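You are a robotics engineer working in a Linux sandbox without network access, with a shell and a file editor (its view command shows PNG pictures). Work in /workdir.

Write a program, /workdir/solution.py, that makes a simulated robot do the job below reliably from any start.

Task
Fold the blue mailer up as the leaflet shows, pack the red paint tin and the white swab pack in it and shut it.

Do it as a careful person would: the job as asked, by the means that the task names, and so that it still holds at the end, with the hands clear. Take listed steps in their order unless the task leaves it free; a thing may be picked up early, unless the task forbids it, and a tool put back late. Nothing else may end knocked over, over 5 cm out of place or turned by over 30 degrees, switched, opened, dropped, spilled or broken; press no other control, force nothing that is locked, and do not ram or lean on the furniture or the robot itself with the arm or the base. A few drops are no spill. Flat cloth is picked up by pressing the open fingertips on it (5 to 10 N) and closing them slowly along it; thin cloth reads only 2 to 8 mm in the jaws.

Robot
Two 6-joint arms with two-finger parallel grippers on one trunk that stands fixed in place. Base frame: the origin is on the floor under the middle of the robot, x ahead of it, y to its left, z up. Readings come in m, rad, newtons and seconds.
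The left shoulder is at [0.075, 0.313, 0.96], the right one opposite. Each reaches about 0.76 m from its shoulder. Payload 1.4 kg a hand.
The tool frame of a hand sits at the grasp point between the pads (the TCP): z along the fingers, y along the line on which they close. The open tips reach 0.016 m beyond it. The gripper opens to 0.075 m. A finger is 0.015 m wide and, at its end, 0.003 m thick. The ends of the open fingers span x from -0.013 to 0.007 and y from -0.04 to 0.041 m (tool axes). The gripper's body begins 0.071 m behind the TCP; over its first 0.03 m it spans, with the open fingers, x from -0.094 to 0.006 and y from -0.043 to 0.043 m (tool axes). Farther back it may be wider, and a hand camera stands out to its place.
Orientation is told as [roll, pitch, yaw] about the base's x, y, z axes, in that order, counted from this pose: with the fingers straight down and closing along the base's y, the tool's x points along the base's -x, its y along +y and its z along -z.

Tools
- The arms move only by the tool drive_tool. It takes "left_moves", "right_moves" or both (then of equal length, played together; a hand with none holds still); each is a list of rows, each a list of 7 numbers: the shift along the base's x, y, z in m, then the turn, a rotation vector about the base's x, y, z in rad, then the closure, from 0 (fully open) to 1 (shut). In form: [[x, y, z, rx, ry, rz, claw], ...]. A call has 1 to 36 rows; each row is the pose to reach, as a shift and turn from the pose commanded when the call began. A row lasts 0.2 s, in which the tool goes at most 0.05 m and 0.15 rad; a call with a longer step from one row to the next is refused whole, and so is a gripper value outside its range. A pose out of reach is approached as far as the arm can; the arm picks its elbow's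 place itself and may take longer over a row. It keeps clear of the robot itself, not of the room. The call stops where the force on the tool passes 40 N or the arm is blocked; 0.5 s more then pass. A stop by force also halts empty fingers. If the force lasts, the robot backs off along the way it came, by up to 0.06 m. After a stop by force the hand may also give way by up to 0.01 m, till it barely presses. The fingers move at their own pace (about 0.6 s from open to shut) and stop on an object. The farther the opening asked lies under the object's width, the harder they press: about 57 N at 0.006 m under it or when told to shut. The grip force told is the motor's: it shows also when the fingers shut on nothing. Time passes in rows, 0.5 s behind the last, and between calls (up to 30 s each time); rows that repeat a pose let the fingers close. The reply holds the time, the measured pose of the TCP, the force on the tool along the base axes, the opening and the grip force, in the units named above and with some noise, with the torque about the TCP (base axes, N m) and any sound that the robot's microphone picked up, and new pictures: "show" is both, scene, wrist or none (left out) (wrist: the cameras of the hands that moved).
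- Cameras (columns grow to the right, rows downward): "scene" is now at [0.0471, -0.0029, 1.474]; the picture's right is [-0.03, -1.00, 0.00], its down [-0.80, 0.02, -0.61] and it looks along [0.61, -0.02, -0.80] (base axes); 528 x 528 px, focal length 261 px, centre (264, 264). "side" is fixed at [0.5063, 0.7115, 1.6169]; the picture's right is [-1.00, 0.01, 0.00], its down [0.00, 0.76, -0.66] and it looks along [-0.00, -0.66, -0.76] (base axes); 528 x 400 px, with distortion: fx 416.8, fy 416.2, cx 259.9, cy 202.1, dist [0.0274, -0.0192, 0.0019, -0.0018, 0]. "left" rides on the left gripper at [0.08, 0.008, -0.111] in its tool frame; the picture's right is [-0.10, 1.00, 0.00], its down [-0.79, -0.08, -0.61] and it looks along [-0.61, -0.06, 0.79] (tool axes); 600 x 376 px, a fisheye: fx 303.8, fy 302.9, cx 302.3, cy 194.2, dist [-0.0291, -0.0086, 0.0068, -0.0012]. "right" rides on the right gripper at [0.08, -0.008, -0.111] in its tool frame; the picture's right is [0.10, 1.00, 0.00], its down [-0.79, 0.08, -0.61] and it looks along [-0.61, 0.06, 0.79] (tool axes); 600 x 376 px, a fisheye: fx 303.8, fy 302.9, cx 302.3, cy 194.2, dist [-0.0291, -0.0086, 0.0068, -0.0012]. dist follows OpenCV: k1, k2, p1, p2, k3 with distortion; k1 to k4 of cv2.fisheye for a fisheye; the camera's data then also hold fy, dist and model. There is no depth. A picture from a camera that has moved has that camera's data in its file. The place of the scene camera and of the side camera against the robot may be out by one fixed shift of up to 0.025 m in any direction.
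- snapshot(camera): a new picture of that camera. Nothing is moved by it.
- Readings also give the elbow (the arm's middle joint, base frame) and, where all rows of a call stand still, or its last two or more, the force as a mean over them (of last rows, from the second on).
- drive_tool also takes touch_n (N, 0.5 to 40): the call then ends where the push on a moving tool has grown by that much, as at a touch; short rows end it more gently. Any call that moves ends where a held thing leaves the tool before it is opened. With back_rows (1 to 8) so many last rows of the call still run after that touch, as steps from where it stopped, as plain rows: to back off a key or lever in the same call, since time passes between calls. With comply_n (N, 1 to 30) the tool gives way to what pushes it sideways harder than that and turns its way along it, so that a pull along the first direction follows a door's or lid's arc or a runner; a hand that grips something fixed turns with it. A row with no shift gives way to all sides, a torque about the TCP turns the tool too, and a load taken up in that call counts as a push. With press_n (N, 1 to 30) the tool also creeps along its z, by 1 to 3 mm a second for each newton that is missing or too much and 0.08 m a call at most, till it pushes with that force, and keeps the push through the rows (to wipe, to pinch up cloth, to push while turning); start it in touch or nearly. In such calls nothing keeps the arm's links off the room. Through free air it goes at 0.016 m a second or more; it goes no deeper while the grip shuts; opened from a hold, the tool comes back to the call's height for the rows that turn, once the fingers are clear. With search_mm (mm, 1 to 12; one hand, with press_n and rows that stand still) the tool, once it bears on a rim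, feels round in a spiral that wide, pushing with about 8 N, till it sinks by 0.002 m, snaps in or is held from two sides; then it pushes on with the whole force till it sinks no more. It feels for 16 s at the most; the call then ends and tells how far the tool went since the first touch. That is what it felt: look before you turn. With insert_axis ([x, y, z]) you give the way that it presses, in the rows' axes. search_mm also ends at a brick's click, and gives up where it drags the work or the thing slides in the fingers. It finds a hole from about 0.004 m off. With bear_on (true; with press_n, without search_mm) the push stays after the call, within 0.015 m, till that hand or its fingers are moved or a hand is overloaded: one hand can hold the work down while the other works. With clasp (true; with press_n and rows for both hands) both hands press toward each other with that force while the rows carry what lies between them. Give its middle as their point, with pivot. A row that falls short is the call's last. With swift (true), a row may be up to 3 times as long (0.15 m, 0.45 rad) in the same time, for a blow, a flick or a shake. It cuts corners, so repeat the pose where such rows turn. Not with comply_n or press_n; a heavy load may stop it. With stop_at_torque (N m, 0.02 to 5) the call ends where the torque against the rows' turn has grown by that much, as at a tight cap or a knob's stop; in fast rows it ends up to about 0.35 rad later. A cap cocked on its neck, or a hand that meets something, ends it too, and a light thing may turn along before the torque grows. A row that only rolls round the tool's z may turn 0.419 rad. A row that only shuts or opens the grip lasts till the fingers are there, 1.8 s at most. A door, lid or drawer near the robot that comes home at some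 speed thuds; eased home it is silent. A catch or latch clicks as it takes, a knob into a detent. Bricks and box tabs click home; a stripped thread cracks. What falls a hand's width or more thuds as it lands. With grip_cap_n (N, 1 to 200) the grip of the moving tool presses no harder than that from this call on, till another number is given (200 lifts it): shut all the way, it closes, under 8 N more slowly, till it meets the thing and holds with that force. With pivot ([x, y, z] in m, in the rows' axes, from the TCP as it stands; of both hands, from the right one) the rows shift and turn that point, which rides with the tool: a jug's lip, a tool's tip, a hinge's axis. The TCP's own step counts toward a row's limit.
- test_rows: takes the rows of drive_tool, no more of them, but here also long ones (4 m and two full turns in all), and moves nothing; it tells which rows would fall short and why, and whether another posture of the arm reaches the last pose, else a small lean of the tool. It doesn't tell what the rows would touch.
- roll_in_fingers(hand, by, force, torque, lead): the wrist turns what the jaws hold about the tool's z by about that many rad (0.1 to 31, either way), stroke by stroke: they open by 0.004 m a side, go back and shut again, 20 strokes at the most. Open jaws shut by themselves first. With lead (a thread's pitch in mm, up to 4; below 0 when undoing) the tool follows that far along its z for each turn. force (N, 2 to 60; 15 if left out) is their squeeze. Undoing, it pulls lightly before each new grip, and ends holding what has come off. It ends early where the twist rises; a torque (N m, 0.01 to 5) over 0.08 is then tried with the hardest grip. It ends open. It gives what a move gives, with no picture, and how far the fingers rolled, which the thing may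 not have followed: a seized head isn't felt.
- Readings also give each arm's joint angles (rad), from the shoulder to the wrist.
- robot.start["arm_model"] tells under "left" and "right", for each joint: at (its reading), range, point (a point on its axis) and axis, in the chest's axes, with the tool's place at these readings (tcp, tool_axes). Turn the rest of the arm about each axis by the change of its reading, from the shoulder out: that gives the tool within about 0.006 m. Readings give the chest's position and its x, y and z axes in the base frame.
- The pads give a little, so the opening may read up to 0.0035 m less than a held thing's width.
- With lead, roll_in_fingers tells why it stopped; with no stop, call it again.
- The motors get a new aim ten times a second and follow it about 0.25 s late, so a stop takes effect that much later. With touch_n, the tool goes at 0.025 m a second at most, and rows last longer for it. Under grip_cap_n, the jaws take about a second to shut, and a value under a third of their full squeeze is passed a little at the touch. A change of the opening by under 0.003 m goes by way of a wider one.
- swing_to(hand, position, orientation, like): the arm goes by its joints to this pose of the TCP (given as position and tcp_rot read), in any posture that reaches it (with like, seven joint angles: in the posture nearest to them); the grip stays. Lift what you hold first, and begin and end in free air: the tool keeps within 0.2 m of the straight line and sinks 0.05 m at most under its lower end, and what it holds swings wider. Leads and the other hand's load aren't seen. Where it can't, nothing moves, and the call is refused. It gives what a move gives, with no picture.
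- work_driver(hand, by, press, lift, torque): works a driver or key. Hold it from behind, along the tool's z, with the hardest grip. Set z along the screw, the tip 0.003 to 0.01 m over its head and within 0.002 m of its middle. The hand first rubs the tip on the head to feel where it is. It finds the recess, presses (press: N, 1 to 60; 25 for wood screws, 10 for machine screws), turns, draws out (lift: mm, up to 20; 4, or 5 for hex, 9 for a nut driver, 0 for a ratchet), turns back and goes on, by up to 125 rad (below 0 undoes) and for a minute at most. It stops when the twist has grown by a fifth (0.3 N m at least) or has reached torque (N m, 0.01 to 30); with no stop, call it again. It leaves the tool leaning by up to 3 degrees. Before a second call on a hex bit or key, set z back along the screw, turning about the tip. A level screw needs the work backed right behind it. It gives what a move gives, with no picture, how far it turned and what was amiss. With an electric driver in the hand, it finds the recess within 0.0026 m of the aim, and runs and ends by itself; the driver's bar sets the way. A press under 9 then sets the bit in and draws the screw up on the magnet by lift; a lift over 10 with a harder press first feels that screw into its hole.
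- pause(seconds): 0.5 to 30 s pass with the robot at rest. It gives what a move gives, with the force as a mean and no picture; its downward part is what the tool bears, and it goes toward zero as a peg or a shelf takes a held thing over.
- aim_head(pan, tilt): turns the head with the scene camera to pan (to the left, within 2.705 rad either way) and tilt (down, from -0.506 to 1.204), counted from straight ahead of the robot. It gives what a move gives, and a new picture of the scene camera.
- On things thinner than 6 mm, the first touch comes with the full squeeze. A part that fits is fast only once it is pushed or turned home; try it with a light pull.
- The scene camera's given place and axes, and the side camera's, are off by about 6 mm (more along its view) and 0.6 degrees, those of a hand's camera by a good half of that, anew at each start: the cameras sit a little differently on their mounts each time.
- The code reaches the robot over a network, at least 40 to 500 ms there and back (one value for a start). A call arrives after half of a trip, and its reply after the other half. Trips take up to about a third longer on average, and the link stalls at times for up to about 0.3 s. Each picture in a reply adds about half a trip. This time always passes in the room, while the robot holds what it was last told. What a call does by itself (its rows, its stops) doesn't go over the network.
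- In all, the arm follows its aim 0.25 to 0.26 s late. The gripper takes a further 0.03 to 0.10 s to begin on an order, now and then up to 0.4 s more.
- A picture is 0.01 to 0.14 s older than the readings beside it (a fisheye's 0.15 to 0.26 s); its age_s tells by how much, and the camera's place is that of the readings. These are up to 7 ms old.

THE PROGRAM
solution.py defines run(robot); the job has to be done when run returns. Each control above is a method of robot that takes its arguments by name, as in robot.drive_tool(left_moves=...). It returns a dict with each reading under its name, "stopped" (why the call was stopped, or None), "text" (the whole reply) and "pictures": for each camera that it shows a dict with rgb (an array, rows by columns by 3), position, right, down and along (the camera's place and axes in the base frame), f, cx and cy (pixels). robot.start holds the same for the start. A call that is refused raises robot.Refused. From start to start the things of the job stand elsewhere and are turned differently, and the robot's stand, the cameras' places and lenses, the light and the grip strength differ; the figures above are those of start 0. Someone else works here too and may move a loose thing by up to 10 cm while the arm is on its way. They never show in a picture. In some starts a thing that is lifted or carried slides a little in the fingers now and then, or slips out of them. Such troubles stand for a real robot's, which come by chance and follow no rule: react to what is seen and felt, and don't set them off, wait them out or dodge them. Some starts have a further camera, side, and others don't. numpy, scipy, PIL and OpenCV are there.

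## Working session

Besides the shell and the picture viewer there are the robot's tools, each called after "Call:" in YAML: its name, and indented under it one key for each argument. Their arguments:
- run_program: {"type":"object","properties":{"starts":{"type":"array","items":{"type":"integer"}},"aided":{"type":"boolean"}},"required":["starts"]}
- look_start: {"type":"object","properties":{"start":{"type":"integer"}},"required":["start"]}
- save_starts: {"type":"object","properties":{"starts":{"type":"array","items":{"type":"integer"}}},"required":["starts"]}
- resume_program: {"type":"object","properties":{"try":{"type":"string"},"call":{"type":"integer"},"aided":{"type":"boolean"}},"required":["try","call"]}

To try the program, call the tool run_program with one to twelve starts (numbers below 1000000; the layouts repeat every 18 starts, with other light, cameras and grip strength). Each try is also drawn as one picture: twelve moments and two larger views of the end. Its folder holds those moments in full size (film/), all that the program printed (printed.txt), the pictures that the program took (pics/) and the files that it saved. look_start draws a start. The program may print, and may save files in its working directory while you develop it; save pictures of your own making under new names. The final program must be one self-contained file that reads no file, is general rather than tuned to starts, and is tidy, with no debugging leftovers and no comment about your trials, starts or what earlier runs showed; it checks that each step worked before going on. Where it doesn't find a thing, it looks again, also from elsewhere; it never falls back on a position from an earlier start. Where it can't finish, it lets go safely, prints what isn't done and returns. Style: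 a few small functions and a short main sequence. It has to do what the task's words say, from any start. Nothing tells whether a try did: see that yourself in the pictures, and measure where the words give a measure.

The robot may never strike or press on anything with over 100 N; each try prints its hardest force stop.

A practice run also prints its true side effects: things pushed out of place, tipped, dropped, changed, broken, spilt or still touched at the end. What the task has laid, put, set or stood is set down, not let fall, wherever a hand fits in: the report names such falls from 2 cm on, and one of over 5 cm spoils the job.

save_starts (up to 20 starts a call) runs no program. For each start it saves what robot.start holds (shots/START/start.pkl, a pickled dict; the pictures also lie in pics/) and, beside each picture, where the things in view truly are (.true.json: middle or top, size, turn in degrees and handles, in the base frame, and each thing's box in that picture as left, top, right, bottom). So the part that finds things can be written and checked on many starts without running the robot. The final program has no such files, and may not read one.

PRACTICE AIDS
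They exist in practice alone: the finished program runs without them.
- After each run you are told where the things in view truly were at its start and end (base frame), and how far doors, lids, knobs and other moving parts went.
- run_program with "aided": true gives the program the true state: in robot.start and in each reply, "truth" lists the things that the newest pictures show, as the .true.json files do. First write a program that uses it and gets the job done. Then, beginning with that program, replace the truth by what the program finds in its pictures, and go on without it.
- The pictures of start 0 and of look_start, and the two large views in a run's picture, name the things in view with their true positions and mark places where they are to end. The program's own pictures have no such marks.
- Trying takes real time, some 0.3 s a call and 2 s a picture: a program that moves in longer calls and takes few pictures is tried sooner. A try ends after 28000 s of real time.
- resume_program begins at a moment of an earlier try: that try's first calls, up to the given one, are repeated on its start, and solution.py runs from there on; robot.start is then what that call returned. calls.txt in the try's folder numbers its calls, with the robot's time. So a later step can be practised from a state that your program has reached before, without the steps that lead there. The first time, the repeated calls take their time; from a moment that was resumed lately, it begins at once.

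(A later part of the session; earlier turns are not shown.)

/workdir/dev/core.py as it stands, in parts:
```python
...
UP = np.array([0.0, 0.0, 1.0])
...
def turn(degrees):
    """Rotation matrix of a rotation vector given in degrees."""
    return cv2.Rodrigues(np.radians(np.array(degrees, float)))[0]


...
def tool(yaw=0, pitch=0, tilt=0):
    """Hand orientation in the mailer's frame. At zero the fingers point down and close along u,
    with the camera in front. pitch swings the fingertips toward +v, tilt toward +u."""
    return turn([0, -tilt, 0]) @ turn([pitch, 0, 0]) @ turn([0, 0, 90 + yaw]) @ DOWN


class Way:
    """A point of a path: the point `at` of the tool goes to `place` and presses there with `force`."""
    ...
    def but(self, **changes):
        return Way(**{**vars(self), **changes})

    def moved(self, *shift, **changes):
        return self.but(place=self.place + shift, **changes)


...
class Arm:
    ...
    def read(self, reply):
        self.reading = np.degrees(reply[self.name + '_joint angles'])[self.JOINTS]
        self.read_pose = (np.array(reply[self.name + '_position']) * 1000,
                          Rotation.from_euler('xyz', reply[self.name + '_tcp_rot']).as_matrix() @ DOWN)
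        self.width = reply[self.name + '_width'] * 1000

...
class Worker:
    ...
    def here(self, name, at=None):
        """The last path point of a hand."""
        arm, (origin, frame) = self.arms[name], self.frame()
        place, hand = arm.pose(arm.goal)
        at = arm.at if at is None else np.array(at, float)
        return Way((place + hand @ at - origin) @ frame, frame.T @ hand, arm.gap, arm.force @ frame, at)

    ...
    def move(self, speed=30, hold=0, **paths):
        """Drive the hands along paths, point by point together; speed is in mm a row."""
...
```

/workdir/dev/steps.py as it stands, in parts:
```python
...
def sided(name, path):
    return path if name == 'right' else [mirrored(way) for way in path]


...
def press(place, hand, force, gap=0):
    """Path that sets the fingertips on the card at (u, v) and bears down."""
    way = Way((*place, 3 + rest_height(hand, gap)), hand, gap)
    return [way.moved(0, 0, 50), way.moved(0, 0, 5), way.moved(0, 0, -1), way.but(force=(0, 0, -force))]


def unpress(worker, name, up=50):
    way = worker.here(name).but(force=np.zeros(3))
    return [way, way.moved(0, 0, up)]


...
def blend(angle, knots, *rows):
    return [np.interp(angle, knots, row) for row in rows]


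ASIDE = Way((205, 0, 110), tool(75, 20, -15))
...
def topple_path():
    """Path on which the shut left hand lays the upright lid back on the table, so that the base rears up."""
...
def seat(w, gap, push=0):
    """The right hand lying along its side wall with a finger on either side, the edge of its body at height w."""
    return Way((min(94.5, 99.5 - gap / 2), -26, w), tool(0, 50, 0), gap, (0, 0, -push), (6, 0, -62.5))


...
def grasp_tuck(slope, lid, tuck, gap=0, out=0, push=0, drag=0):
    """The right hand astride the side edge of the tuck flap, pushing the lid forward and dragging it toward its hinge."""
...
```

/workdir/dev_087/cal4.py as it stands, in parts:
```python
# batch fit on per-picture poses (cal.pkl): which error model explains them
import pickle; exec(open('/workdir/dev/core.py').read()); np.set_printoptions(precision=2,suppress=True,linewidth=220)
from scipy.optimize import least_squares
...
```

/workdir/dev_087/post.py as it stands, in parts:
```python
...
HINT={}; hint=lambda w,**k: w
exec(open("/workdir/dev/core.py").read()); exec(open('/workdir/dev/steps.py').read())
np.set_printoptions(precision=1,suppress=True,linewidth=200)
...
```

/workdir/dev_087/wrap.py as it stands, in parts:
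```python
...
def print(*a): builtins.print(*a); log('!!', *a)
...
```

```bash
cd /workdir && cat solution.py
```

```text
"""Fold the blue mailer, pack the paint tin and the swab pack in it and shut it. Units: mm, degrees, N."""
import contextlib
import copy
import re

import cv2
import numpy as np
from scipy.ndimage import map_coordinates
from scipy.spatial.transform import Rotation

HANDS = ('left', 'right')
SIDE = {'left': -1, 'right': 1}
DOWN = np.diag([-1.0, 1.0, -1.0])
UP = np.array([0.0, 0.0, 1.0])
TIP = (0, 0, 16)
OPEN = 75.0
APEX_X, APEX_Y = 5.0, 2.0


class Trouble(Exception):
    """A step of the job could not be done."""


class Mishap(Trouble):
    """A try has gone wrong; it can be made again."""


# ---------------------------------------------------------------- geometry

def cross(a, b):
    a, b = np.asarray(a, float), np.asarray(b, float)
    return a[..., [1, 2, 0]] * b[..., [2, 0, 1]] - a[..., [2, 0, 1]] * b[..., [1, 2, 0]]


def turn(degrees):
    """Rotation matrix of a rotation vector given in degrees."""
    return cv2.Rodrigues(np.radians(np.array(degrees, float)))[0]


def turn_of(matrix):
    return np.degrees(Rotation.from_matrix(matrix).as_rotvec())


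def tool(yaw=0, pitch=0, tilt=0):
    """Hand orientation in the mailer's frame. At zero the fingers point down and close along u,
    with the camera in front. pitch swings the fingertips toward +v, tilt toward +u."""
    return turn([0, -tilt, 0]) @ turn([pitch, 0, 0]) @ turn([0, 0, 90 + yaw]) @ DOWN


class Way:
    """A point of a path: the point `at` of the tool goes to `place` and presses there with `force`."""

    def __init__(self, place, hand, gap=0, force=(0, 0, 0), at=TIP):
        self.place, self.force, self.at = (np.array(vector, float) for vector in (place, force, at))
        self.hand, self.gap = hand, gap

    def but(self, **changes):
        return Way(**{**vars(self), **changes})

    def moved(self, *shift, **changes):
        return self.but(place=self.place + shift, **changes)


# ---------------------------------------------------------------- arms

class Arm:
    """Kinematics of one arm, with a model of its soft, sticky and slightly bent joints."""
    JOINTS = [0, 1, 3, 4, 5, 6]
    STIFFNESS = np.radians([65, 65, 65, 15, 10, 10])        # N m per degree
    FRICTION = np.array([0.22, 0.68, 0.5, 0.45, 0.5, 0.42])  # degrees of lag
    FLEX = np.array([0.08, 0.09, 0.04, 0.3, 0.2, 0.2])      # degrees per N m, not in the readings

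    def __init__(self, name, start):
        model, chest = start['arm_model'][name], np.array(start['chest position']) * 1000
        self.name = name
        self.zero = np.degrees(model['at'])[self.JOINTS]
        self.range = np.degrees(model['range'])[self.JOINTS]
        self.points = np.array(model['point'])[self.JOINTS] * 1000 + chest
        self.axes = np.array(model['axis'])[self.JOINTS]
        self.axes /= np.linalg.norm(self.axes, axis=1)[:, None]
        self.tcp = np.array(model['tcp']) * 1000 + chest
        self.frame = Rotation.from_matrix(np.array(model['tool_axes']).T).as_matrix()
        self.offset = np.zeros(6)
        self.gap = min(OPEN, start[name + '_width'] * 1000)
        self.read(start)
        self.relax()
        self.home = self.read_pose

    def read(self, reply):
        self.reading = np.degrees(reply[self.name + '_joint angles'])[self.JOINTS]
        self.read_pose = (np.array(reply[self.name + '_position']) * 1000,
                          Rotation.from_euler('xyz', reply[self.name + '_tcp_rot']).as_matrix() @ DOWN)
        self.width = reply[self.name + '_width'] * 1000

    def relax(self):
        """The robot has set its aim to where the hand stands."""
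        self.aim, self.goal = self.read_pose, self.reading
        self.slack, self.force, self.at = np.zeros(6), np.zeros(3), np.array(TIP, float)

    def forward(self, q):
        rot, shift, points, axes = np.eye(3), np.zeros(3), [], []
        for axis, point, angle in zip(self.axes, self.points, q - self.zero):
            points.append(rot @ point + shift)
            axes.append(rot @ axis)
            step = turn(axis * angle)
            shift, rot = shift + rot @ (point - step @ point), rot @ step
        return rot @ self.tcp + shift, rot @ self.frame, np.array(points), np.array(axes)

    def inverse(self, place, hand, q):
        """True joint angles for a pose of the TCP, and by how much it is missed.
        The elbow stays bent, because the stretched arm shakes. At a joint's limit the place counts most."""
        low, high = (self.range + [3, -3]).T + self.offset
        low[2] = 45
        free = np.ones(6, bool)
        for _ in range(40):
            p, rot, points, axes = self.forward(q)
            lever = 200 if free.all() else 40
            miss = np.r_[place - p, lever * np.radians(turn_of(hand @ rot.T))]
            jac = np.vstack([cross(axes, p - points).T, lever * axes.T]) * free
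            step = np.degrees(np.linalg.solve(jac.T @ jac + 10 * np.eye(6), jac.T @ miss))
            if np.abs(step).max() < 0.003:
                break
            blocked = ((q <= low) & (step < 0)) | ((q >= high) & (step > 0))
            free &= ~blocked
            if not blocked.any():
                q = np.clip(q + step * min(1, 20 / np.abs(step).max()), low, high)
        return q, np.linalg.norm(miss)

    def torques(self, q, force, at):
        """Joint torques that the arm's weight brings and that a force at the tool needs."""
        p, rot, points, axes = self.forward(q)
        weight = np.zeros(6)
        for mass, centre, n in ((1.0, points[1:3].mean(0), 2), (1.0, points[2:4].mean(0), 3), (0.35, points[3], 3),
                                (0.35, points[4:].mean(0), 4), (0.8, p + rot @ [-30, 0, -90], 6)):
            weight[:n] -= 9.81 * mass * cross(axes[:n], centre - points[:n])[:, 2]
        return weight / 1000, cross(axes, p + rot @ at - points) @ force / 1000

    def bent(self, q):
        """True joint angles, but for the fixed offsets."""
        weight, push = self.torques(q, self.force, self.at)
        return q + self.FLEX * (weight - push)

    def pose(self, q=None):
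        """True pose of the TCP."""
        return self.forward(self.bent(self.reading if q is None else q) + self.offset)[:2]

    def step(self, place, hand, force, at):
        """Next aim that brings the tool's point `at` truly to `place`, pressing with `force`."""
        q, _ = self.inverse(place - hand @ at, hand, self.bent(self.goal) + self.offset)
        weight, push = self.torques(q, force, at)
        goal = q - self.offset - self.FLEX * (weight - push)
        self.slack = np.clip(self.slack + (goal - self.goal) / 0.15, -1, 1)
        self.goal, self.force, self.at = goal, force, at
        aim = goal + push / self.STIFFNESS + self.FRICTION * self.slack
        return self.forward(np.clip(aim, self.range[:, 0] + 0.5, self.range[:, 1] - 0.5))[:2]


# ---------------------------------------------------------------- the mailer

def panels():
    """name: (parent, outward direction, distance of the crease, outline), as the blank lies flat."""
    def both(half):
        return half + [(-u, v) for u, v in half[::-1]]

    table = {
        'base': (None, None, 0, both([(98, -59), (98, 59)])),
        'front': ('base', (0, -1), 59, both([(95, -59), (95, -123), (10.5, -123), (7.5, -115.5), (0.1, -112.5)])),
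        'back': ('base', (0, 1), 59, both([(95, 59), (95, 124)])),
        'lid': ('back', (0, 1), 124, both([(87, 124), (87, 239)])),
        'tuck': ('lid', (0, 1), 239, both([(82, 239), (82, 280), (77, 291), (66, 296)]))}
    ear = [(95, 62.5), (145, 62.5), (148, 65.5), (148, 108), (124, 119.5), (95, 120.5)]
    wing = [(87, 125), (105, 131.5), (118, 143), (130, 158), (142, 177), (142, 215), (87, 231)]
    for hand, s in SIDE.items():
        for name, parent, crease, outline in (
                ('front ear', 'front', 95, [(u, -v) for u, v in ear]),
                ('back ear', 'back', 95, ear),
                ('wing', 'lid', 87, wing),
                ('outer', 'base', 98, [(98, -60), (163.3, -60), (163.3, 60), (98, 60)]),
                ('top', hand + ' outer', 163.3, [(163.3, -56.5), (170, -56.5), (170, 56.5), (163.3, 56.5)]),
                ('inner', hand + ' top', 170, [(170, -56.5), (233, -53.5), (233, 53.5), (170, 56.5)])):
            table[f'{hand} {name}'] = (parent, (s, 0), crease, [(s * u, v) for u, v in outline])
    return table


def outline_points(outline, spacing=5):
    """Points along an outline, the outward normal at each, and which of them are corners."""
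    corners = np.array(outline, float)
    sense = np.sign(cv2.contourArea(corners.astype(np.float32), True))
    points, normals, is_corner = [], [], []
    for a, b in zip(corners, np.roll(corners, -1, 0)):
        length = np.linalg.norm(b - a)
        count = max(1, round(length / spacing))
        for k in range(count):
            points.append([*(a + (b - a) * k / count), 0])
            normals.append([sense * (b - a)[1] / length, -sense * (b - a)[0] / length, 0])
            is_corner.append(k == 0)
    return np.array(points), np.array(normals), np.array(is_corner)


PANELS = panels()
CREASES = [*list(PANELS)[1:], 'base']
OUTLINES = [outline_points(panel[3]) for panel in PANELS.values()]
CORNER = np.concatenate([outline[2] for outline in OUTLINES])
CUTS = np.cumsum([len(outline[0]) for outline in OUTLINES])[:-1]


def panel_frames(angles):
    """For each panel, the rotation and shift from the flat blank to the folded mailer.
    The angle of the base tells how far the whole is tipped back on the foot of its back wall."""
    tipped, foot = turn([-angles.get('base', 0), 0, 0]), np.array([0, 59, 0])
    frames = {'base': (tipped, 1.5 * UP + foot - tipped @ foot)}
    for name in CREASES[:-1]:
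        parent, (du, dv), crease, _ = PANELS[name]
        angle = angles.get(name, 0)
        rot, shift = frames[parent]
        fold, pivot = turn([dv * angle, -du * angle, 0]), crease * np.array([du, dv, 0])
        frames[name] = rot @ fold, shift + rot @ (pivot - fold @ pivot)
    return frames


# ---------------------------------------------------------------- pictures

class Picture:
    """A camera picture, sorted into the mailer's blue, bright background and the rest."""

    def __init__(self, name, data, arm=None):
        self.name, self.data, self.arm = name, data, arm
        self.place = np.array(data['position']) * 1000
        self.axes = np.array([data['right'], data['down'], data['along']], float)
        rgb = data['rgb'].astype(np.float32)
        self.chroma = np.maximum(rgb[..., 2] - rgb[..., 0], -30)
        tint, light = (rgb[..., 2] - rgb[..., 0]) / (rgb.sum(2) + 30), rgb.sum(2)
        self.clear = np.ones(light.shape, np.uint8)
        self.dark = (tint < 0.06) & (light < 0.55 * np.percentile(light, 85))
        if arm:
            self.joints, self.width = arm.bent(arm.reading), arm.width
            self.read_pose, self.model_pose = arm.read_pose, arm.forward(arm.reading)[:2]
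            self.hide_fingers()
        self.blue = ((tint > 0.09) * self.clear).astype(np.float32)
        self.ground = ((tint < 0.01) * (light > 0.4 * np.percentile(light, 80)) * self.clear).astype(np.float32)
        _, labels, stats, _ = cv2.connectedComponentsWithStats(self.ground.astype(np.uint8))
        self.vote = (self.blue - self.ground * (stats[labels, cv2.CC_STAT_AREA] > 0.015 * light.size))[::2, ::2]

    def hide_fingers(self):
        place, hand = self.read_pose
        sections = ((16, -9, 3), (-12, -30, 9), (-37, -55, 20), (-55, -94, 28), (-80, -94, 28))
        parts = [[(x, s * (self.width / 2 + y), z) for z, back, thick in sections for x in (6, back)
                  for y in (0, thick)] for s in (-1, 1)]
        parts.append([(x, y, z) for x in (10, -94) for y in np.linspace(-58, 58, 7) for z in (-66, -105)])
        for part in parts:
            pixels = self.project(np.array(part) @ hand.T + place, self.place, self.axes)
            cv2.fillConvexPoly(self.clear, cv2.convexHull(pixels.astype(np.int32)), 0)
        self.clear = cv2.erode(self.clear, np.ones((21, 21), np.uint8))

    def fingertips(self, errors):
        """Pixels of the two fingertips, given the errors of the camera's mount."""
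        place, hand = self.read_pose
        tips = np.array([(APEX_X, s * (self.width / 2 + APEX_Y), 16) for s in (-1, 1)]) @ hand.T + place
        return self.project(tips, self.place + hand @ errors[3:6], self.axes @ turn(hand @ errors[:3]).T)

    def find_fingertips(self):
        """Pixels at which the two dark fingers end."""
        solid = cv2.morphologyEx(self.dark.astype(np.uint8), cv2.MORPH_OPEN, np.ones((3, 3), np.uint8))
        found = []
        for column, row in self.fingertips(np.zeros(6)).astype(int):
            labels = cv2.connectedComponents(solid[row - 35:row + 45, column - 40:column + 40])[1]
            rows, columns = np.nonzero(labels == np.bincount(labels[-1], minlength=2)[1:].argmax() + 1)
            top = rows <= rows.min() + 2 if len(rows) else []
            found.append((columns[top].mean() + column - 40, rows.min() + row - 35) if len(rows) else (np.nan,) * 2)
        return np.array(found)

    def camera(self, errors):
        """True place and axes of the camera, given the errors of its mount and of its arm's joints."""
        if not self.arm:
            return self.place + errors[3:6], self.axes @ turn(errors[:3]).T
        (p0, r0), (p1, r1) = self.model_pose, self.arm.forward(self.joints + errors[6:12])[:2]
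        place, hand = self.read_pose
        swing = r1 @ r0.T
        return (place + p1 - p0 + swing @ (self.place - place + hand @ errors[3:6]),
                self.axes @ (swing @ turn(hand @ errors[:3])).T)

    def project(self, points, place, axes):
        data = self.data
        x, y, z = np.moveaxis((points - place) @ axes.T, -1, 0)
        if data.get('model') == 'fisheye':
            radius = np.hypot(x, y) + 1e-9
            angle = np.arctan2(radius, z)
            scale = angle * np.polyval([*data['dist'][::-1], 1], np.minimum(angle, 1.3) ** 2) / radius
        else:
            scale = 1 / np.maximum(z, 1)
        return np.stack([data['cx'] + data['f'] * x * scale, data['cy'] + data.get('fy', data['f']) * y * scale], -1)

    def cover(self, pixels, scale=1.0):
        """Mask of the mailer's panels, whose outline points lie at these pixels."""
        mask = np.zeros(np.ceil(np.array(self.blue.shape) * scale).astype(int), np.uint8)
        for outline in np.split(np.clip(pixels * scale * 8, -3e4, 3e4).astype(np.int32), CUTS):
            cv2.fillPoly(mask, [outline], 1, shift=3)
        return mask

    def find_edges(self, pixels, normals, reach):
        """Along each normal, the distance to where blue gives way to background, and whether it does."""
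        span = np.arange(-reach.max() - 4, reach.max() + 4, 0.5)
        where = pixels[:, None] + span[:, None] * normals[:, None]
        chroma, blue, ground = (map_coordinates(layer, [where[..., 1], where[..., 0]], order=1)
                                for layer in (self.chroma, self.blue, self.ground))
< truncated lines 306-1422 >
..., 0]
    far = np.linalg.norm(out)
    out /= far
    for lean in (25, 38, 48, 54, 10, -10):
        hand = turn(np.degrees(np.arctan2(-out[0], out[1])) * UP) @ tool(0, lean, 0)
        way = Way([*spot[:2], ITEMS[item][2] + rest_height(hand, 20)] - 8 * out, hand, 20)
        if reachable(worker, name, way) and reachable(worker, name, way.moved(0, 0, 30)):
            near = way.moved(*np.clip(470 - far, -80, 80) * out)
            worker.move(speed=(30, 8, 8, 8, 8, 20), **{name: [
                way.moved(0, 0, 30), way, way.but(force=-5 * UP), near.but(force=-5 * UP), near, near.moved(0, 0, 60)]})
            worker.move(**{name: lookout(name)}, hold=1)
            return
    raise Trouble(f'the {item} lies out of reach')


def lookout(name, u=250, v=70):
    return sided(name, [Way((u, v, 120), tool(20, 15, 0), OPEN)])


def look_past_arm(worker, item, name):
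    """Look for an item with the arm back where it started, so that it hides none of the desk."""
    (origin, frame), (place, hand) = worker.frame(), worker.arms[name].home
    high = sided(name, [Way((270, 10, 215), tool(20, 10, 0), OPEN)])
    worker.move(**{name: high + [Way((place - origin) @ frame, frame.T @ hand, OPEN, at=(0, 0, 0))]}, hold=1)
    spot = find_item(worker, worker.picture('scene'), item)
    worker.move(**{name: high + lookout(name)}, hold=1)
    return spot


def locate(worker, item, name):
    """Where an item lies on the desk; if the head camera does not show it, look again from elsewhere."""
    for view in (None, (250, 70), (190, 20), (300, 150)):
        if view:
            worker.move(**{name: lookout(name, *view)}, hold=1)
        for camera in ('scene', *[name] * bool(view)):
            spot = find_item(worker, worker.picture(camera), item)
            if spot:
                return spot
    return look_past_arm(worker, item, name)


def grasp(worker, name, item, way):
    """Close the hand on an item and lift it a little; let go again if it is not in the fingers."""
    worker.move(speed=(20, 10), **{name: [way.moved(0, 0, 30), way]})
    worker.move(**{name: [way.but(gap=0)]}, hold=4, grip_cap_n=25)
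    worker.move(speed=10, **{name: [way.moved(0, 0, 18, gap=0)]})
    if holds(worker, name, item):
        return True
    worker.move(speed=10, **{name: [way.but(gap=worker.arms[name].gap), way, way, hover(way)]}, grip_cap_n=200)
    return False


def pick(worker, name, item):
    """Take an item from the desk, checking from close above that it still lies where it was seen.
    Returns how the hand holds it."""
    spot = None
    for _ in range(8):
        if not spot:
            spot = locate(worker, item, name)
            if not spot:
                raise Trouble(f'the {item} is not to be seen')
            worker.move(**{name: lookout(name)})
        way, grip = plan_grasp(worker, name, item, spot)
        if way:
            worker.move(**{name: [hover(way)]}, hold=1)
            guess, spot = spot, find_item(worker, worker.picture(name), item)
            if not spot or np.hypot(*np.subtract(spot, guess)[:2]) > 25 or abs((spot[2] - guess[2] + 90) % 180 - 90) > 20:
                continue
            way, grip = plan_grasp(worker, name, item, spot)
        if not way:
            draw_in(worker, name, item, spot)
        elif grasp(worker, name, item, way):
            return grip
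        spot = None
    raise Trouble(f'the {item} cannot be picked up')


def holds(worker, name, item):
    return abs(worker.arms[name].width - ITEMS[item][1]) < 7


def set_down(worker, name, item, way):
    """Lower the item until it lies flat. One that has swung round in the fingers lands on its end:
    then the hand draws it over that end."""
    way, length = way.but(gap=0), ITEMS[item][0]
    toward = way.hand[:, 0] * [1, 1, 0] / np.linalg.norm(way.hand[:2, 0])
    worker.move(speed=(10, 4), **{name: [way.moved(0, 0, w) for w in (6, -2)]}, hold=1)
    for _ in range(3):
        high = worker.tip(name)[2] - way.place[2]
        if high < 16 or not holds(worker, name, item):
            return
        away = -0.3 * length * toward
        worker.move(speed=8, hold=1, **{name: [
            way.moved(*(high + 12) * UP), way.moved(*away + (high + 12) * UP), way.moved(*away + high * UP, force=(0, 0, -10)),
            way.moved(*0.5 * high * UP, force=(0, 0, -8)), way.moved(0, 0, -2)]})


def put(worker, name, item, way, route):
    """Carry the item along a route, set it down and draw the hand up. Returns whether it was still held."""
    worker.move(speed=20, **{name: [point.but(gap=0) for point in route]}, hold=1)
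    if holds(worker, name, item):
        set_down(worker, name, item, way)
    held, here = holds(worker, name, item), worker.here(name).but(gap=ITEMS[item][1] + 10)
    worker.move(**{name: [here]}, hold=2, grip_cap_n=200)
    worker.move(speed=(12, 25), **{name: [here.moved(0, 0, 25), here.but(place=[*here.place[:2], max(110, here.place[2] + 25)])]})
    return held


def park(worker, name, item):
    """Lay an item beside the mailer, where no hand passes low and it is easy to reach."""
    (origin, frame), (middle, axes) = worker.frame(), worker.belief.frame()
    blank = (np.concatenate([outline[0] for outline in OUTLINES]) @ axes.T + middle - origin) @ frame
    out = max([315, *(SIDE[name] * blank[np.abs(blank[:, 1] - 125) < 80, 0] + 58)])
    lean, _, along = pick(worker, name, item)
    way = item_grasp((SIDE[name] * out, 125, 90), 0, lean, 0, along)
    return put(worker, name, item, way, [way.moved(0, 0, 20)])


def pack(worker, name, item, height):
    """Lay an item lengthwise in the mailer, at this height. It comes in high and from the front, clear of the lid's
    wing, and the hand leans away from the lid."""
    s, (lean, _, along) = SIDE[name], pick(worker, name, item)
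    if not 0 <= lean < 35:
        way = item_grasp((s * 260, 60, 90), 0, lean, 0, along)
        put(worker, name, item, way, [way.moved(0, 0, 20)])
        return False
    beside = item_grasp((s * 230, -15, 90 + 80 * s), 0, lean, 0, along)
    high = ITEMS[item][0] / 2 + 76
    worker.move(speed=20, **{name: [beside.moved(0, 0, w, gap=0) for w in (20, high)]}, hold=1)
    review(worker, OTHER[name], shift=2, yaw=1)
    way = item_grasp((0, 2, 90 + 90 * s), height + 2, lean, 0, along)
    way = way.but(hand=turn([7, 0, 0]) @ way.hand)
    route = [way.but(place=(s * 140, -25, high)), way.but(place=(s * 20, -20, high)), way.moved(0, -3, 75)]
    held = put(worker, name, item, way, route)
    go(worker, name, [ASIDE.moved(-70, -25, 10), AWAY], hold=1)
    review(worker, *HANDS, shift=4)
    spot = locate(worker, item, name)
    return abs(spot[0]) < 80 and abs(spot[1]) < 55 if spot else held


# ---------------------------------------------------------------- main sequence

def unload(worker, name):
    """If an item is still in the fingers, lower it onto the desk beside the mailer."""
    if worker.arms[name].gap < 1 and worker.arms[name].width > 40:
        way = worker.here(name, TIP).but(force=np.zeros(3))
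        low = way.but(place=(SIDE[name] * 280, 40, 2 + rest_height(way.hand, 62)))
        worker.move(speed=(15, 20, 15, 5), hold=1, **{name: [
            way.but(place=[*way.place[:2], 130]), low.moved(0, 0, 120), low.moved(0, 0, 15), low]})


def withdraw(worker):
    """Draw both hands back along their fingers and put them aside, the one that steadies the mailer last."""
    for name in sorted(HANDS[::-1], key=lambda name: name == worker.holder):
        with contextlib.suppress(Mishap):
            unload(worker, name)
        way = worker.here(name, TIP)
        way = way.but(place=worker.tip(name), force=np.zeros(3), gap=min(OPEN, worker.arms[name].width + 14))
        back = way.moved(*(10 * UP - 70 * way.hand[:, 2]))
        for path in ([way], [back, back.moved(SIDE[name] * 60, 0, 20)], sided(name, [ASIDE])):
            with contextlib.suppress(Mishap):
                worker.move(speed=15, hold=1, grip_cap_n=200, **{name: path})
    worker.holder = None
    worker.settle()


def attempt(worker, failure, step, *args, tries=4):
    """Make a step again until it has worked."""
    for _ in range(tries):
        try:
            if step(worker, *args):
                return
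            print('Not yet:', failure)
        except Mishap as mishap:
            print('Not yet:', mishap)
            withdraw(worker)
            angles = worker.belief.angles()
            review(worker, *HANDS, shift=10, yaw=5, expected={crease: angles[crease] for crease in worker.loose})
    raise Trouble(failure)


def hold_by(worker, name):
    """This hand takes the mailer by its front wall and brings it to the work place."""
    if worker.holder != name:
        take_hold(worker, name)
        review(worker, OTHER[name])
        anchor(worker, name)
        carry(worker)


def seek_blank(worker):
    for pan in (0.0, 0.3, -0.3):
        if find_blank(worker):
            return
        worker.belief = Belief()
        worker.move(**both([AWAY.moved(60, 0, 90)]), hold=1)
        worker.robot.aim_head(pan=pan, tilt=0.92)
    if not find_blank(worker):
        raise Trouble('the mailer is not to be seen')


def lay_out(worker):
    seek_blank(worker)
    x, y = worker.belief.mean[Belief.POSE[:2]]
    worker.place = np.clip(350, x - 70, x), np.clip(y, -115, 0)
    worker.move(**both([Way((200, 10, 215), tool(20, 10, 0), OPEN)]))
    calibrate(worker)
    for name, item in zip(HANDS, ITEMS):
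        attempt(worker, f'the {item} is not laid aside', park, name, item)
        worker.move(**{name: lookout(name, 190, 80)}, hold=1)
    review(worker, *HANDS)


def raise_wing(worker):
    worker.loose = ['right wing']
    slide(worker)
    squeeze_wing(worker)
    slide(worker, 40)
    return worker.belief.angles()['right wing'] > 5


def raise_back_wall(worker):
    angles = worker.belief.angles()
    if angles['back'] < 15 and angles['right wing'] < 15:
        attempt(worker, "the lid's wing is not raised", raise_wing, tries=8)
    worker.loose = ['back', 'right wing']
    if angles['back'] < 15:
        lift_lid(worker)
    elif distance(worker) < 270:
        shove(worker, 290 - distance(worker))
    overbend_back_wall(worker, angles['back'] >= 15)
    return review(worker, *HANDS, shift=5, expected={'back': 65, 'right wing': 28})['back'] > 48


def raise_front_wall(worker):
    worker.loose = ['back', 'base', 'front']
    if worker.belief.angles()['base'] < 40:
        if worker.belief.angles()['back'] < 45:
            attempt(worker, 'the back wall is not raised', raise_back_wall)
        if distance(worker) < 296:
            shove(worker, 305 - distance(worker))
        topple(worker, 'left')
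        if review(worker, *HANDS, shift=6, yaw=3, expected={'back': 62, 'base': 62})['base'] < 40:
            return False
    stand_front_wall(worker, 'left')
    worker.place = max(366, worker.place[0]), worker.place[1]
    carry(worker)
    go(worker, 'right', [ASIDE], hold=1)
    review(worker, 'right', shift=0, yaw=0, expected={'back': 60})
    return True


def fold_ears(worker, name, again=()):
    """Fold in those ears of a side that are not in yet, and those of the walls named."""
    ears = {wall: f'{name} {wall} ear' for wall in ('back', 'front')}
    worker.loose = ['back', 'front', *ears.values()]
    hold_by(worker, OTHER[name])
    due = [wall for wall, ear in ears.items() if worker.belief.angles()[ear] <= 55 or wall in again]
    for wall in due:
        fold_ear(worker, name, wall)
    worker.belief.expect('back', worker.belief.angles()['back'], 5)
    angles = review(worker, name, shift=4, expected={ears[wall]: 88 for wall in due})
    anchor(worker, worker.holder)
    carry(worker)
    return all(angles[ear] > 55 for ear in ears.values())


def clear_wing(worker, name):
    worker.loose = ['front', name + ' wing']
    hold_by(worker, OTHER[name])
    for _ in range(3):
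        if open_wing(worker, name):
            return


def roll_side(worker, name, first):
    if locked(worker, name):
        return True
    if worker.belief.angles()[name + ' outer'] > 47:
        raise Trouble(f'the {name} side wall has sprung open')
    clear_wing(worker, name)
    if not first:
        attempt(worker, f'the {name} ears are not folded in', fold_ears, name, ['front'])
    worker.loose = ['back', 'front', name + ' outer']
    get_under_side(worker, name)
    if first:
        prebend_side(worker, name)
        turn_over_propped(worker, name)
    else:
        turn_over(worker, name)
    lock_side(worker, name)
    review(worker, name, yaw=1)
    return True


def make_room(worker):
    """Bring the open box to where it is packed, and let go of it."""
    clear_wing(worker, 'right')
    worker.loose = []
    x, y = worker.place
    worker.place = max(380, x), min(0, y + 50)
    carry(worker)
    release_front(worker)
    review(worker, *HANDS, yaw=1)
    worker.move(**both([AWAY]))
    return True


def fold_lid_wing(worker, name, stiff):
    worker.loose = ['lid', name + ' wing']
    hold_by(worker, OTHER[name])
    fold_wing(worker, name, stiff)
    return review(worker, name, shift=0, yaw=0, expected={name + ' wing': 60}, spread=28)[name + ' wing'] > 78


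def fold_tuck_flap(worker):
    worker.loose = ['lid', 'tuck']
    hold_by(worker, 'right')
    fold_tuck(worker, 'left')
    release_front(worker)
    crease_lid(worker, 'left')
    return review(worker, 'left', shift=5, expected={'lid': 22, 'tuck': 50}, spread=9)['tuck'] > 25


def shut(worker):
    worker.loose, angles = ['lid', 'tuck'], worker.belief.angles()
    if angles['back'] + angles['lid'] > 132:
        raise Trouble('the lid is not shut')
    shut_lid(worker)
    angles = review(worker, *HANDS, shift=5, expected={'lid': 76, 'tuck': 80}, spread=14)
    return angles['back'] + angles['lid'] > 163


STEPS = (('the back wall is not raised', raise_back_wall),
         ('the front wall is not raised', raise_front_wall),
         ('the right ears are not folded in', fold_ears, 'right'),
         ('the left ears are not folded in', fold_ears, 'left'),
         ('the left side wall is not locked', roll_side, 'left', True),
         ('the right side wall is not locked', roll_side, 'right', False),
         ('the box is not ready for packing', make_room),
         ('the tin is not packed', pack, 'left', 'tin', 3),
         ('the swab pack is not packed', pack, 'right', 'swab pack', 22),
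         ("the lid's right wing is not folded", fold_lid_wing, 'right', False),
         ("the lid's left wing is not folded", fold_lid_wing, 'left', True),
         ('the tuck flap is not folded', fold_tuck_flap),
         ('the lid is not shut', shut))


def run(robot):
    worker, due = Worker(robot), list(STEPS)
    try:
        lay_out(worker)
        while due:
            attempt(worker, *due[0])
            due.pop(0)
    except Trouble as trouble:
        withdraw(worker)
        print('Stopped:', trouble)
        print('Not done:', '; '.join(step[0] for step in due))
```

```bash
cd /workdir && awk 'length>120{print FNR": "$0}' solution.py
```

```text
401:                     tries = self.mean + np.outer(np.linspace(-width, width, count) * spread[i], np.arange(len(start)) == i)
649:     grid = np.stack(np.meshgrid(np.arange(-700, 700, 2.0), np.arange(-300, 450, 2.0), height + thickness / 2), -1)[:, :, 0]
673:         misfit = np.abs(np.log((2 * np.sort(sides)[::-1] + 2) / ([length, width] + thickness * np.abs(eye[:2] / eye[2])))).sum()
749:         land[name] = sided(name, [way.moved(0, 0, 35), way.moved(0, 0, 5), way.moved(0, 0, -2), way.but(force=(0, 0, -3))])
817:             worker.move(speed=2.6, right=[way.but(place=edge + [2, 197, floor - 1.5], hand=turn([0, angle + 6, 0]) @ way.hand, force=force)],
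906:         path.append(against(f'right {wall} ear', 132, sign * height, {wall: slope, f'right {wall} ear': angle}, tool(yaw, pitch, tilt), 2))
988:     along, v, yaw, pitch, tilt = blend(top, (0, 25, 40, 55, 72, 90), (210, 211, 208, 200, 192, 186), (2, 7, 9, 10, 10, 10),
989:                                        (80, 78, 76, 75, 75, 75), (20, 23, 24, 24, 24, 24), (-58, -58, -60, -60, -60, -60))
1066:     work(worker, name, [die(68, 32, 34, 0, (2, 0, -1)), die(73, 28, 29, 0, (1, 0, 0)), seat(71, 28), seat(68, 28, 3)], speed=6)
1107:     go(worker, 'right', [path[0].moved(0, 0, 45), *path, path[-1].but(force=(0, 0, -3)), path[-1].moved(40, 0, 45)], speed=(30, 15, 10), hold=1)
1113:     worker.move(speed=(30, 10, 4), left=press((-38, -8), tool(-90, np.interp(worker.place[0], (285, 330), (6, 10)), 5), 20))
1136:     worker.move(right=[path[-1].moved(120, 10, 20), ASIDE], left=unpress(worker, 'left') + sided('left', [ASIDE]), hold=1)
1152:     worker.move(speed=(30, 15, 12), **{other: sided(name, topple_path()), name: sided(name, [Way((215, -40, 190), tool(70, 20, -25), OPEN)])})
1273:     """The right hand astride the side edge of the tuck flap, pushing the lid forward and dragging it toward its hinge."""
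1290:     work(worker, name, [grasp_tuck(slope, -angle * 0.29, angle) for angle in np.linspace(tuck + 15, peak, 7)], speed=10, hold=1)
1298:     go(worker, name, [grasp_tuck(90, lid, 72 - lid, drag=drag) for lid, drag in ((36, 4), (26, 4), (16, 4), (16, 0))], speed=10, hold=1)
1374:     worker.move(speed=(5, 5, 15, 30), right=[home.moved(0, 0, w) for w in (0, 20, 140)] + [OVERLOOK.moved(0, 0, 80), OVERLOOK])
1488:             if not spot or np.hypot(*np.subtract(spot, guess)[:2]) > 25 or abs((spot[2] - guess[2] + 90) % 180 - 90) > 20:
1515:             way.moved(*(high + 12) * UP), way.moved(*away + (high + 12) * UP), way.moved(*away + high * UP, force=(0, 0, -10)),
1526:     worker.move(speed=(12, 25), **{name: [here.moved(0, 0, 25), here.but(place=[*here.place[:2], max(110, here.place[2] + 25)])]})
```

```bash
cd /workdir && cp solution.py /tmp/before.py && cat > /tmp/wrap_lines.py <<'EOF'
import re
files=['dev/core.py','dev/steps.py','dev/main.py']
src={f:open(f).read() for f in files}
def sub(a,b):
    n=sum(s.count(a) for s in src.values())
    if n!=1: print('MISS',n,a[:70]); return
    for f in files: src[f]=src[f].replace(a,b)
sub("tries = self.mean + np.outer(np.linspace(-width, width, count) * spread[i], np.arange(len(start)) == i)",
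    "tries = self.mean + np.outer(np.linspace(-width, width, count) * spread[i],\n                                                 np.arange(len(start)) == i)")
sub("grid = np.stack(np.meshgrid(np.arange(-700, 700, 2.0), np.arange(-300, 450, 2.0), height + thickness / 2), -1)[:, :, 0]",
    "grid = np.stack(np.meshgrid(np.arange(-700, 700, 2.0), np.arange(-300, 450, 2.0), height + thickness / 2),\n                    -1)[:, :, 0]")
sub("(2 * np.sort(sides)[::-1] + 2) / ([length, width]","(2 * np.sort(sides)[::-1] + 2)\n                               / ([length, width]")
sub("land[name] = sided(name, [way.moved(0, 0, 35), way.moved(0, 0, 5), way.moved(0, 0, -2), way.but(force=(0, 0, -3))])",
    "land[name] = sided(name, [way.moved(0, 0, 35), way.moved(0, 0, 5), way.moved(0, 0, -2),\n                                  way.but(force=(0, 0, -3))])")
sub("right=[way.but(place=edge + [2, 197, floor - 1.5], hand=turn([0, angle + 6, 0]) @ way.hand, force=force)],",
    "right=[way.but(place=edge + [2, 197, floor - 1.5],\n                                                  hand=turn([0, angle + 6, 0]) @ way.hand, force=force)],")
sub("{wall: slope, f'right {wall} ear': angle}, tool(yaw, pitch, tilt), 2))","{wall: slope, f'right {wall} ear': angle},\n                            tool(yaw, pitch, tilt), 2))")
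sub("""blend(top, (0, 25, 40, 55, 72, 90), (210, 211, 208, 200, 192, 186), (2, 7, 9, 10, 10, 10),
                                       (80, 78, 76, 75, 75, 75), (20, 23, 24, 24, 24, 24), (-58, -58, -60, -60, -60, -60))""",
    """blend(
        top, (0, 25, 40, 55, 72, 90), (210, 211, 208, 200, 192, 186), (2, 7, 9, 10, 10, 10),
        (80, 78, 76, 75, 75, 75), (20, 23, 24, 24, 24, 24), (-58, -58, -60, -60, -60, -60))""")
sub("seat(71, 28), seat(68, 28, 3)], speed=6)","seat(71, 28), seat(68, 28, 3)],\n         speed=6)")
sub("path[-1].moved(40, 0, 45)], speed=(30, 15, 10), hold=1)","path[-1].moved(40, 0, 45)],\n       speed=(30, 15, 10), hold=1)")
sub("worker.move(speed=(30, 10, 4), left=press((-38, -8),","worker.move(speed=(30, 10, 4),\n                left=press((-38, -8),")
sub("ASIDE], left=unpress(worker, 'left') + sided('left', [ASIDE]), hold=1)","ASIDE],\n                left=unpress(worker, 'left') + sided('left', [ASIDE]), hold=1)")
sub("sided(name, topple_path()), name: sided(name, [Way((215, -40, 190)","sided(name, topple_path()),\n                                       name: sided(name, [Way((215, -40, 190)")
sub("The right hand astride the side edge of the tuck flap, pushing the lid forward and dragging it toward its hinge.",
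    "The right hand astride the side edge of the tuck flap,\n    pushing the lid forward and dragging it toward its hinge.")
sub("np.linspace(tuck + 15, peak, 7)], speed=10, hold=1)","np.linspace(tuck + 15, peak, 7)],\n         speed=10, hold=1)")
sub("[grasp_tuck(90, lid, 72 - lid, drag=drag) for lid, drag in","[grasp_tuck(90, lid, 72 - lid, drag=drag)\n                      for lid, drag in")
sub("worker.move(speed=(5, 5, 15, 30), right=[home.moved(0, 0, w)","worker.move(speed=(5, 5, 15, 30),\n                right=[home.moved(0, 0, w)")
sub("if not spot or np.hypot(*np.subtract(spot, guess)[:2]) > 25 or abs((spot[2] - guess[2] + 90) % 180 - 90) > 20:",
    "if (not spot or np.hypot(*np.subtract(spot, guess)[:2]) > 25\n                    or abs((spot[2] - guess[2] + 90) % 180 - 90) > 20):")
sub("way.moved(*away + (high + 12) * UP), way.moved(*away + high * UP, force=(0, 0, -10)),","way.moved(*away + (high + 12) * UP),\n            way.moved(*away + high * UP, force=(0, 0, -10)),")
sub("[here.moved(0, 0, 25), here.but(place=[*here.place[:2], max(110,","[here.moved(0, 0, 25),\n                                          here.but(place=[*here.place[:2], max(110,")
for f in files: open(f,'w').write(src[f])
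EOF
python3 /tmp/wrap_lines.py && python3 dev/final.py && python3 - <<'EOF'
import ast,difflib
a=ast.unparse(ast.parse(open('/tmp/before.py').read())); b=ast.unparse(ast.parse(open('/workdir/solution.py').read()))
print('\n'.join(l for l in difflib.unified_diff(a.splitlines(),b.splitlines(),lineterm='',n=0)))
EOF
awk 'length>120{print FNR": "$0}' solution.py; grep -n "open(\|truth\|pickle" solution.py
```

```text
--- 
+++ 
@@ -1127 +1127,2 @@
-    """The right hand astride the side edge of the tuck flap, pushing the lid forward and dragging it toward its hinge."""
+    """The right hand astride the side edge of the tuck flap,
+    pushing the lid forward and dragging it toward its hinge."""
```

Call:
run_program:
  starts: [99,38,54,42,82,48,67,86,87,95,88,80]
  aided: false

```text
start 99: the program ran to its end; ended at 609 s after 313 calls; force stops 0; side effects: none; picture: runs/088_start99/film.png
truly, at the start (base frame, m): blue mailer middle [0.291, 0.026, 0.741], turned -127.0 degrees; red paint tin middle [0.37, 0.338, 0.749], turned 151.0 degrees; blue mailer inside top [0.294, 0.023, 0.743], turned -127.0 degrees; white swab pack middle [0.255, -0.275, 0.75], turned 14.0 degrees; blue mailer left front ear middle [0.292, 0.177, 0.741], turned to -0.0 degrees (shut 90.0, open 0.0); blue mailer left outer wall middle [0.37, 0.13, 0.741], turned to -0.0 degrees (shut 90.0, open 0.0); blue mailer right back ear middle [0.289, -0.126, 0.741], turned to 0.0 degrees (shut 90.0, open 0.0); blue mailer left wall top middle [0.391, 0.158, 0.741], turned to 0.0 degrees (shut 90.0, open 0.0); blue mailer right outer wall middle [0.211, -0.079, 0.741], turned to -0.0 degrees (shut 90.0, open 0.0); blue mailer right wall top middle [0.19, -0.107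, 0.741], turned to 0.0 degrees (shut 90.0, open 0.0); blue mailer front wall middle [0.218, 0.081, 0.741], turned to 0.0 degrees (shut 90.0, open 0.0); blue mailer left inner wall middle [0.413, 0.187, 0.741], turned to 0.0 degrees (shut 90.0, open 0.0); blue mailer right inner wall middle [0.168, -0.135, 0.741], turned to 0.0 degrees (shut 90.0, open 0.0); blue mailer back wall middle [0.364, -0.03, 0.741], turned to -0.0 degrees (shut 90.0, open 0.0); blue mailer left back ear middle [0.436, 0.068, 0.741], turned to 0.0 degrees (shut 90.0, open 0.0); blue mailer right lid wing middle [0.368, -0.173, 0.741], turned to 0.0 degrees (shut 90.0, open 0.0)
truly, at the end (base frame, m): blue mailer middle [0.366, -0.009, 0.741], turned -92.0 degrees; red paint tin middle [0.363, 0.001, 0.752], turned 86.0 degrees; blue mailer inside top [0.37, -0.009, 0.743], turned -92.0 degrees; white swab pack middle [0.366, -0.011, 0.772], turned 87.0 degrees; blue mailer right back ear middle [0.397, -0.106, 0.775], turned to 89.5 degrees (shut 90.0, open 0.0); blue mailer right wall top middle [0.362, -0.104, 0.807], turned to 86.0 degrees (shut 90.0, open 0.0); blue mailer left wall top middle [0.37, 0.086, 0.807], turned to 84.3 degrees (shut 90.0, open 0.0); blue mailer left back ear middle [0.405, 0.085, 0.775], turned to 89.5 degrees (shut 90.0, open 0.0); blue mailer right outer wall middle [0.362, -0.107, 0.774], turned to 89.5 degrees (shut 90.0, open 0.0); blue mailer right lid wing middle [0.37, -0.097, 0.78], turned to 89.1 degrees (shut 90.0, open 0.0); blue mailer left outer wall middle [0.37, 0.09, 0.774], turned to 89.5 degrees (shut 90.0, open 0.0); blue mailer left lid wing middle [0.377, 0.078, 0.78], turned to 89.1 degrees (shut 90.0, open 0.0); blue mailer right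 inner wall middle [0.362, -0.1, 0.775], turned to 93.4 degrees (shut 90.0, open 0.0); blue mailer left inner wall middle [0.37, 0.082, 0.775], turned to 95.0 degrees (shut 90.0, open 0.0); blue mailer left front ear middle [0.334, 0.088, 0.775], turned to 89.5 degrees (shut 90.0, open 0.0); blue mailer right front ear middle [0.326, -0.102, 0.775], turned to 89.5 degrees (shut 90.0, open 0.0)
truly, parts that move: blue mailer left front ear turns from 90 (shut) to 0 (open) degrees: -0 at the start, -0 to 164.6 on the way, 89.5 at the end; blue mailer left outer wall turns from 90 (shut) to 0 (open) degrees: -0 at the start, -0.1 to 90.4 on the way, 89.5 at the end; blue mailer right back ear turns from 90 (shut) to 0 (open) degrees: 0 at the start, -5.1 to 167.2 on the way, 89.5 at the end; blue mailer left wall top turns from 90 (shut) to 0 (open) degrees: 0 at the start, 0 to 93.1 on the way, 84.3 at the end; blue mailer right outer wall turns from 90 (shut) to 0 (open) degrees: -0 at the start, -0.2 to 90.4 on the way, 89.5 at the end; blue mailer right wall top turns from 90 (shut) to 0 (open) degrees: 0 at the start, -0.2 to 89.6 on the way, 86 at the end; blue mailer front wall turns from 90 (shut) to 0 (open) degrees: 0 at the start, 0 to 90.1 on the way, 83.8 at the end; blue mailer left inner wall turns from 90 (shut) to 0 (open) degrees: 0 at the start, 0 to 111.6 on the way, 95 at the end
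Not yet: the lid's wing is not raised

start 38: the program ran to its end; ended at 717 s after 355 calls; force stops 0; side effects: none; picture: runs/088_start38/film.png
truly, at the start (base frame, m): blue mailer middle [0.433, 0.067, 0.741], turned -72.0 degrees; red paint tin middle [0.683, 0.327, 0.749], turned 3.0 degrees; blue mailer inside top [0.437, 0.068, 0.743], turned -72.0 degrees; white swab pack middle [0.563, -0.296, 0.75], turned -104.0 degrees; blue mailer left inner wall middle [0.37, 0.259, 0.741], turned to 0.0 degrees (shut 90.0, open 0.0); blue mailer left wall top middle [0.381, 0.226, 0.741], turned to 0.0 degrees (shut 90.0, open 0.0); blue mailer left outer wall middle [0.392, 0.192, 0.741], turned to -0.0 degrees (shut 90.0, open 0.0); blue mailer left back ear middle [0.481, 0.21, 0.741], turned to 0.0 degrees (shut 90.0, open 0.0)
truly, at the end (base frame, m): blue mailer middle [0.347, -0.007, 0.741], turned -98.0 degrees; red paint tin middle [0.353, 0.004, 0.752], turned -98.0 degrees; blue mailer inside top [0.35, -0.007, 0.743], turned -98.0 degrees; white swab pack middle [0.348, -0.011, 0.772], turned -98.0 degrees; blue mailer left wall top middle [0.359, 0.088, 0.807], turned to 85.6 degrees (shut 90.0, open 0.0); blue mailer right back ear middle [0.369, -0.106, 0.775], turned to 89.5 degrees (shut 90.0, open 0.0); blue mailer right wall top middle [0.334, -0.101, 0.807], turned to 88.6 degrees (shut 90.0, open 0.0); blue mailer left back ear middle [0.395, 0.083, 0.775], turned to 89.5 degrees (shut 90.0, open 0.0); blue mailer left outer wall middle [0.36, 0.091, 0.774], turned to 89.5 degrees (shut 90.0, open 0.0); blue mailer left lid wing middle [0.367, 0.079, 0.78], turned to 89.1 degrees (shut 90.0, open 0.0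); blue mailer right lid wing middle [0.343, -0.094, 0.78], turned to 89.1 degrees (shut 90.0, open 0.0); blue mailer left inner wall middle [0.359, 0.084, 0.775], turned to 93.8 degrees (shut 90.0, open 0.0); blue mailer right outer wall middle [0.333, -0.104, 0.774], turned to 89.5 degrees (shut 90.0, open 0.0); blue mailer right inner wall middle [0.334, -0.097, 0.775], turned to 90.8 degrees (shut 90.0, open 0.0); blue mailer left front ear middle [0.324, 0.092, 0.775], turned to 89.5 degrees (shut 90.0, open 0.0); blue mailer right front ear middle [0.298, -0.096, 0.775], turned to 89.5 degrees (shut 90.0, open 0.0)
truly, parts that move: blue mailer left inner wall turns from 90 (shut) to 0 (open) degrees: 0 at the start, 0 to 112.2 on the way, 93.8 at the end; blue mailer left wall top turns from 90 (shut) to 0 (open) degrees: 0 at the start, 0 to 92.1 on the way, 85.6 at the end; blue mailer left outer wall turns from 90 (shut) to 0 (open) degrees: -0 at the start, -0.1 to 90.4 on the way, 89.5 at the end; blue mailer left back ear turns from 90 (shut) to 0 (open) degrees: 0 at the start, -5.7 to 172 on the way, 89.5 at the end; blue mailer left front ear turns from 90 (shut) to 0 (open) degrees: -0 at the start, -0 to 168.6 on the way, 89.5 at the end; blue mailer right front ear turns from 90 (shut) to 0 (open) degrees: -0 at the start, -1 to 171.2 on the way, 89.5 at the end; blue mailer right inner wall turns from 90 (shut) to 0 (open) degrees: 0 at the start, 0 to 111 on the way, 90.8 at the end; blue mailer front wall turns from 90 (shut) to 0 (open) degrees: 0 at the start, -0.3 to 92.3 on the way, 84 at the end
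Not yet: the back wall is not raised
Not yet: the tin is not packed

start 54: the program ran to its end; ended at 642 s after 325 calls; force stops 0; side effects: none; picture: runs/088_start54/film.png
truly, at the start (base frame, m): blue mailer middle [0.447, 0.069, 0.741], turned -67.0 degrees; red paint tin middle [0.642, 0.345, 0.749], turned -39.0 degrees; blue mailer inside top [0.451, 0.071, 0.743], turned -67.0 degrees; white swab pack middle [0.668, -0.35, 0.75], turned 31.0 degrees; blue mailer left inner wall middle [0.367, 0.254, 0.741], turned to 0.0 degrees (shut 90.0, open 0.0); blue mailer left wall top middle [0.381, 0.222, 0.741], turned to 0.0 degrees (shut 90.0, open 0.0); blue mailer left outer wall middle [0.395, 0.189, 0.741], turned to -0.0 degrees (shut 90.0, open 0.0); blue mailer left front ear middle [0.316, 0.144, 0.741], turned to -0.0 degrees (shut 90.0, open 0.0); blue mailer left back ear middle [0.482, 0.216, 0.741], turned to 0.0 degrees (shut 90.0, open 0.0)
truly, at the end (base frame, m): blue mailer middle [0.357, -0.004, 0.741], turned -98.0 degrees; red paint tin middle [0.365, 0.02, 0.752], turned -98.0 degrees; blue mailer inside top [0.361, -0.004, 0.743], turned -98.0 degrees; white swab pack middle [0.356, -0.01, 0.772], turned 81.0 degrees; blue mailer left wall top middle [0.371, 0.091, 0.807], turned to 83.4 degrees (shut 90.0, open 0.0); blue mailer left back ear middle [0.406, 0.085, 0.775], turned to 89.5 degrees (shut 90.0, open 0.0); blue mailer right back ear middle [0.378, -0.103, 0.775], turned to 89.5 degrees (shut 90.0, open 0.0); blue mailer left outer wall middle [0.371, 0.094, 0.774], turned to 89.6 degrees (shut 90.0, open 0.0); blue mailer right wall top middle [0.343, -0.098, 0.807], turned to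 85.9 degrees (shut 90.0, open 0.0); blue mailer left lid wing middle [0.377, 0.082, 0.78], turned to 89.1 degrees (shut 90.0, open 0.0); blue mailer left inner wall middle [0.37, 0.087, 0.775], turned to 95.9 degrees (shut 90.0, open 0.0); blue mailer right lid wing middle [0.352, -0.091, 0.78], turned to 89.4 degrees (shut 90.0, open 0.0); blue mailer right outer wall middle [0.343, -0.101, 0.774], turned to 89.5 degrees (shut 90.0, open 0.0); blue mailer right inner wall middle [0.344, -0.094, 0.775], turned to 93.4 degrees (shut 90.0, open 0.0); blue mailer left front ear middle [0.335, 0.096, 0.775], turned to 89.5 degrees (shut 90.0, open 0.0); blue mailer right front ear middle [0.307, -0.093, 0.775], turned to 89.5 degrees (shut 90.0, open 0.0)
truly, parts that move: blue mailer left inner wall turns from 90 (shut) to 0 (open) degrees: 0 at the start, 0 to 112.2 on the way, 95.9 at the end; blue mailer left wall top turns from 90 (shut) to 0 (open) degrees: 0 at the start, 0 to 92.8 on the way, 83.4 at the end; blue mailer left outer wall turns from 90 (shut) to 0 (open) degrees: -0 at the start, -0.1 to 90.4 on the way, 89.6 at the end; blue mailer left front ear turns from 90 (shut) to 0 (open) degrees: -0 at the start, -1.4 to 165 on the way, 89.5 at the end; blue mailer left back ear turns from 90 (shut) to 0 (open) degrees: 0 at the start, -5 to 171.8 on the way, 89.5 at the end; blue mailer right front ear turns from 90 (shut) to 0 (open) degrees: -0 at the start, -2.8 to 167.7 on the way, 89.5 at the end; blue mailer front wall turns from 90 (shut) to 0 (open) degrees: 0 at the start, -0.5 to 89.8 on the way, 83.7 at the end; blue mailer right inner wall turns from 90 (shut) to 0 (open) degrees: 0 at the start, 0 to 112.1 on the way, 93.4 at the end
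Not yet: the tin is not packed

start 42: the program ran to its end; ended at 710 s after 326 calls; force stops 0; side effects: none; picture: runs/088_start42/film.png
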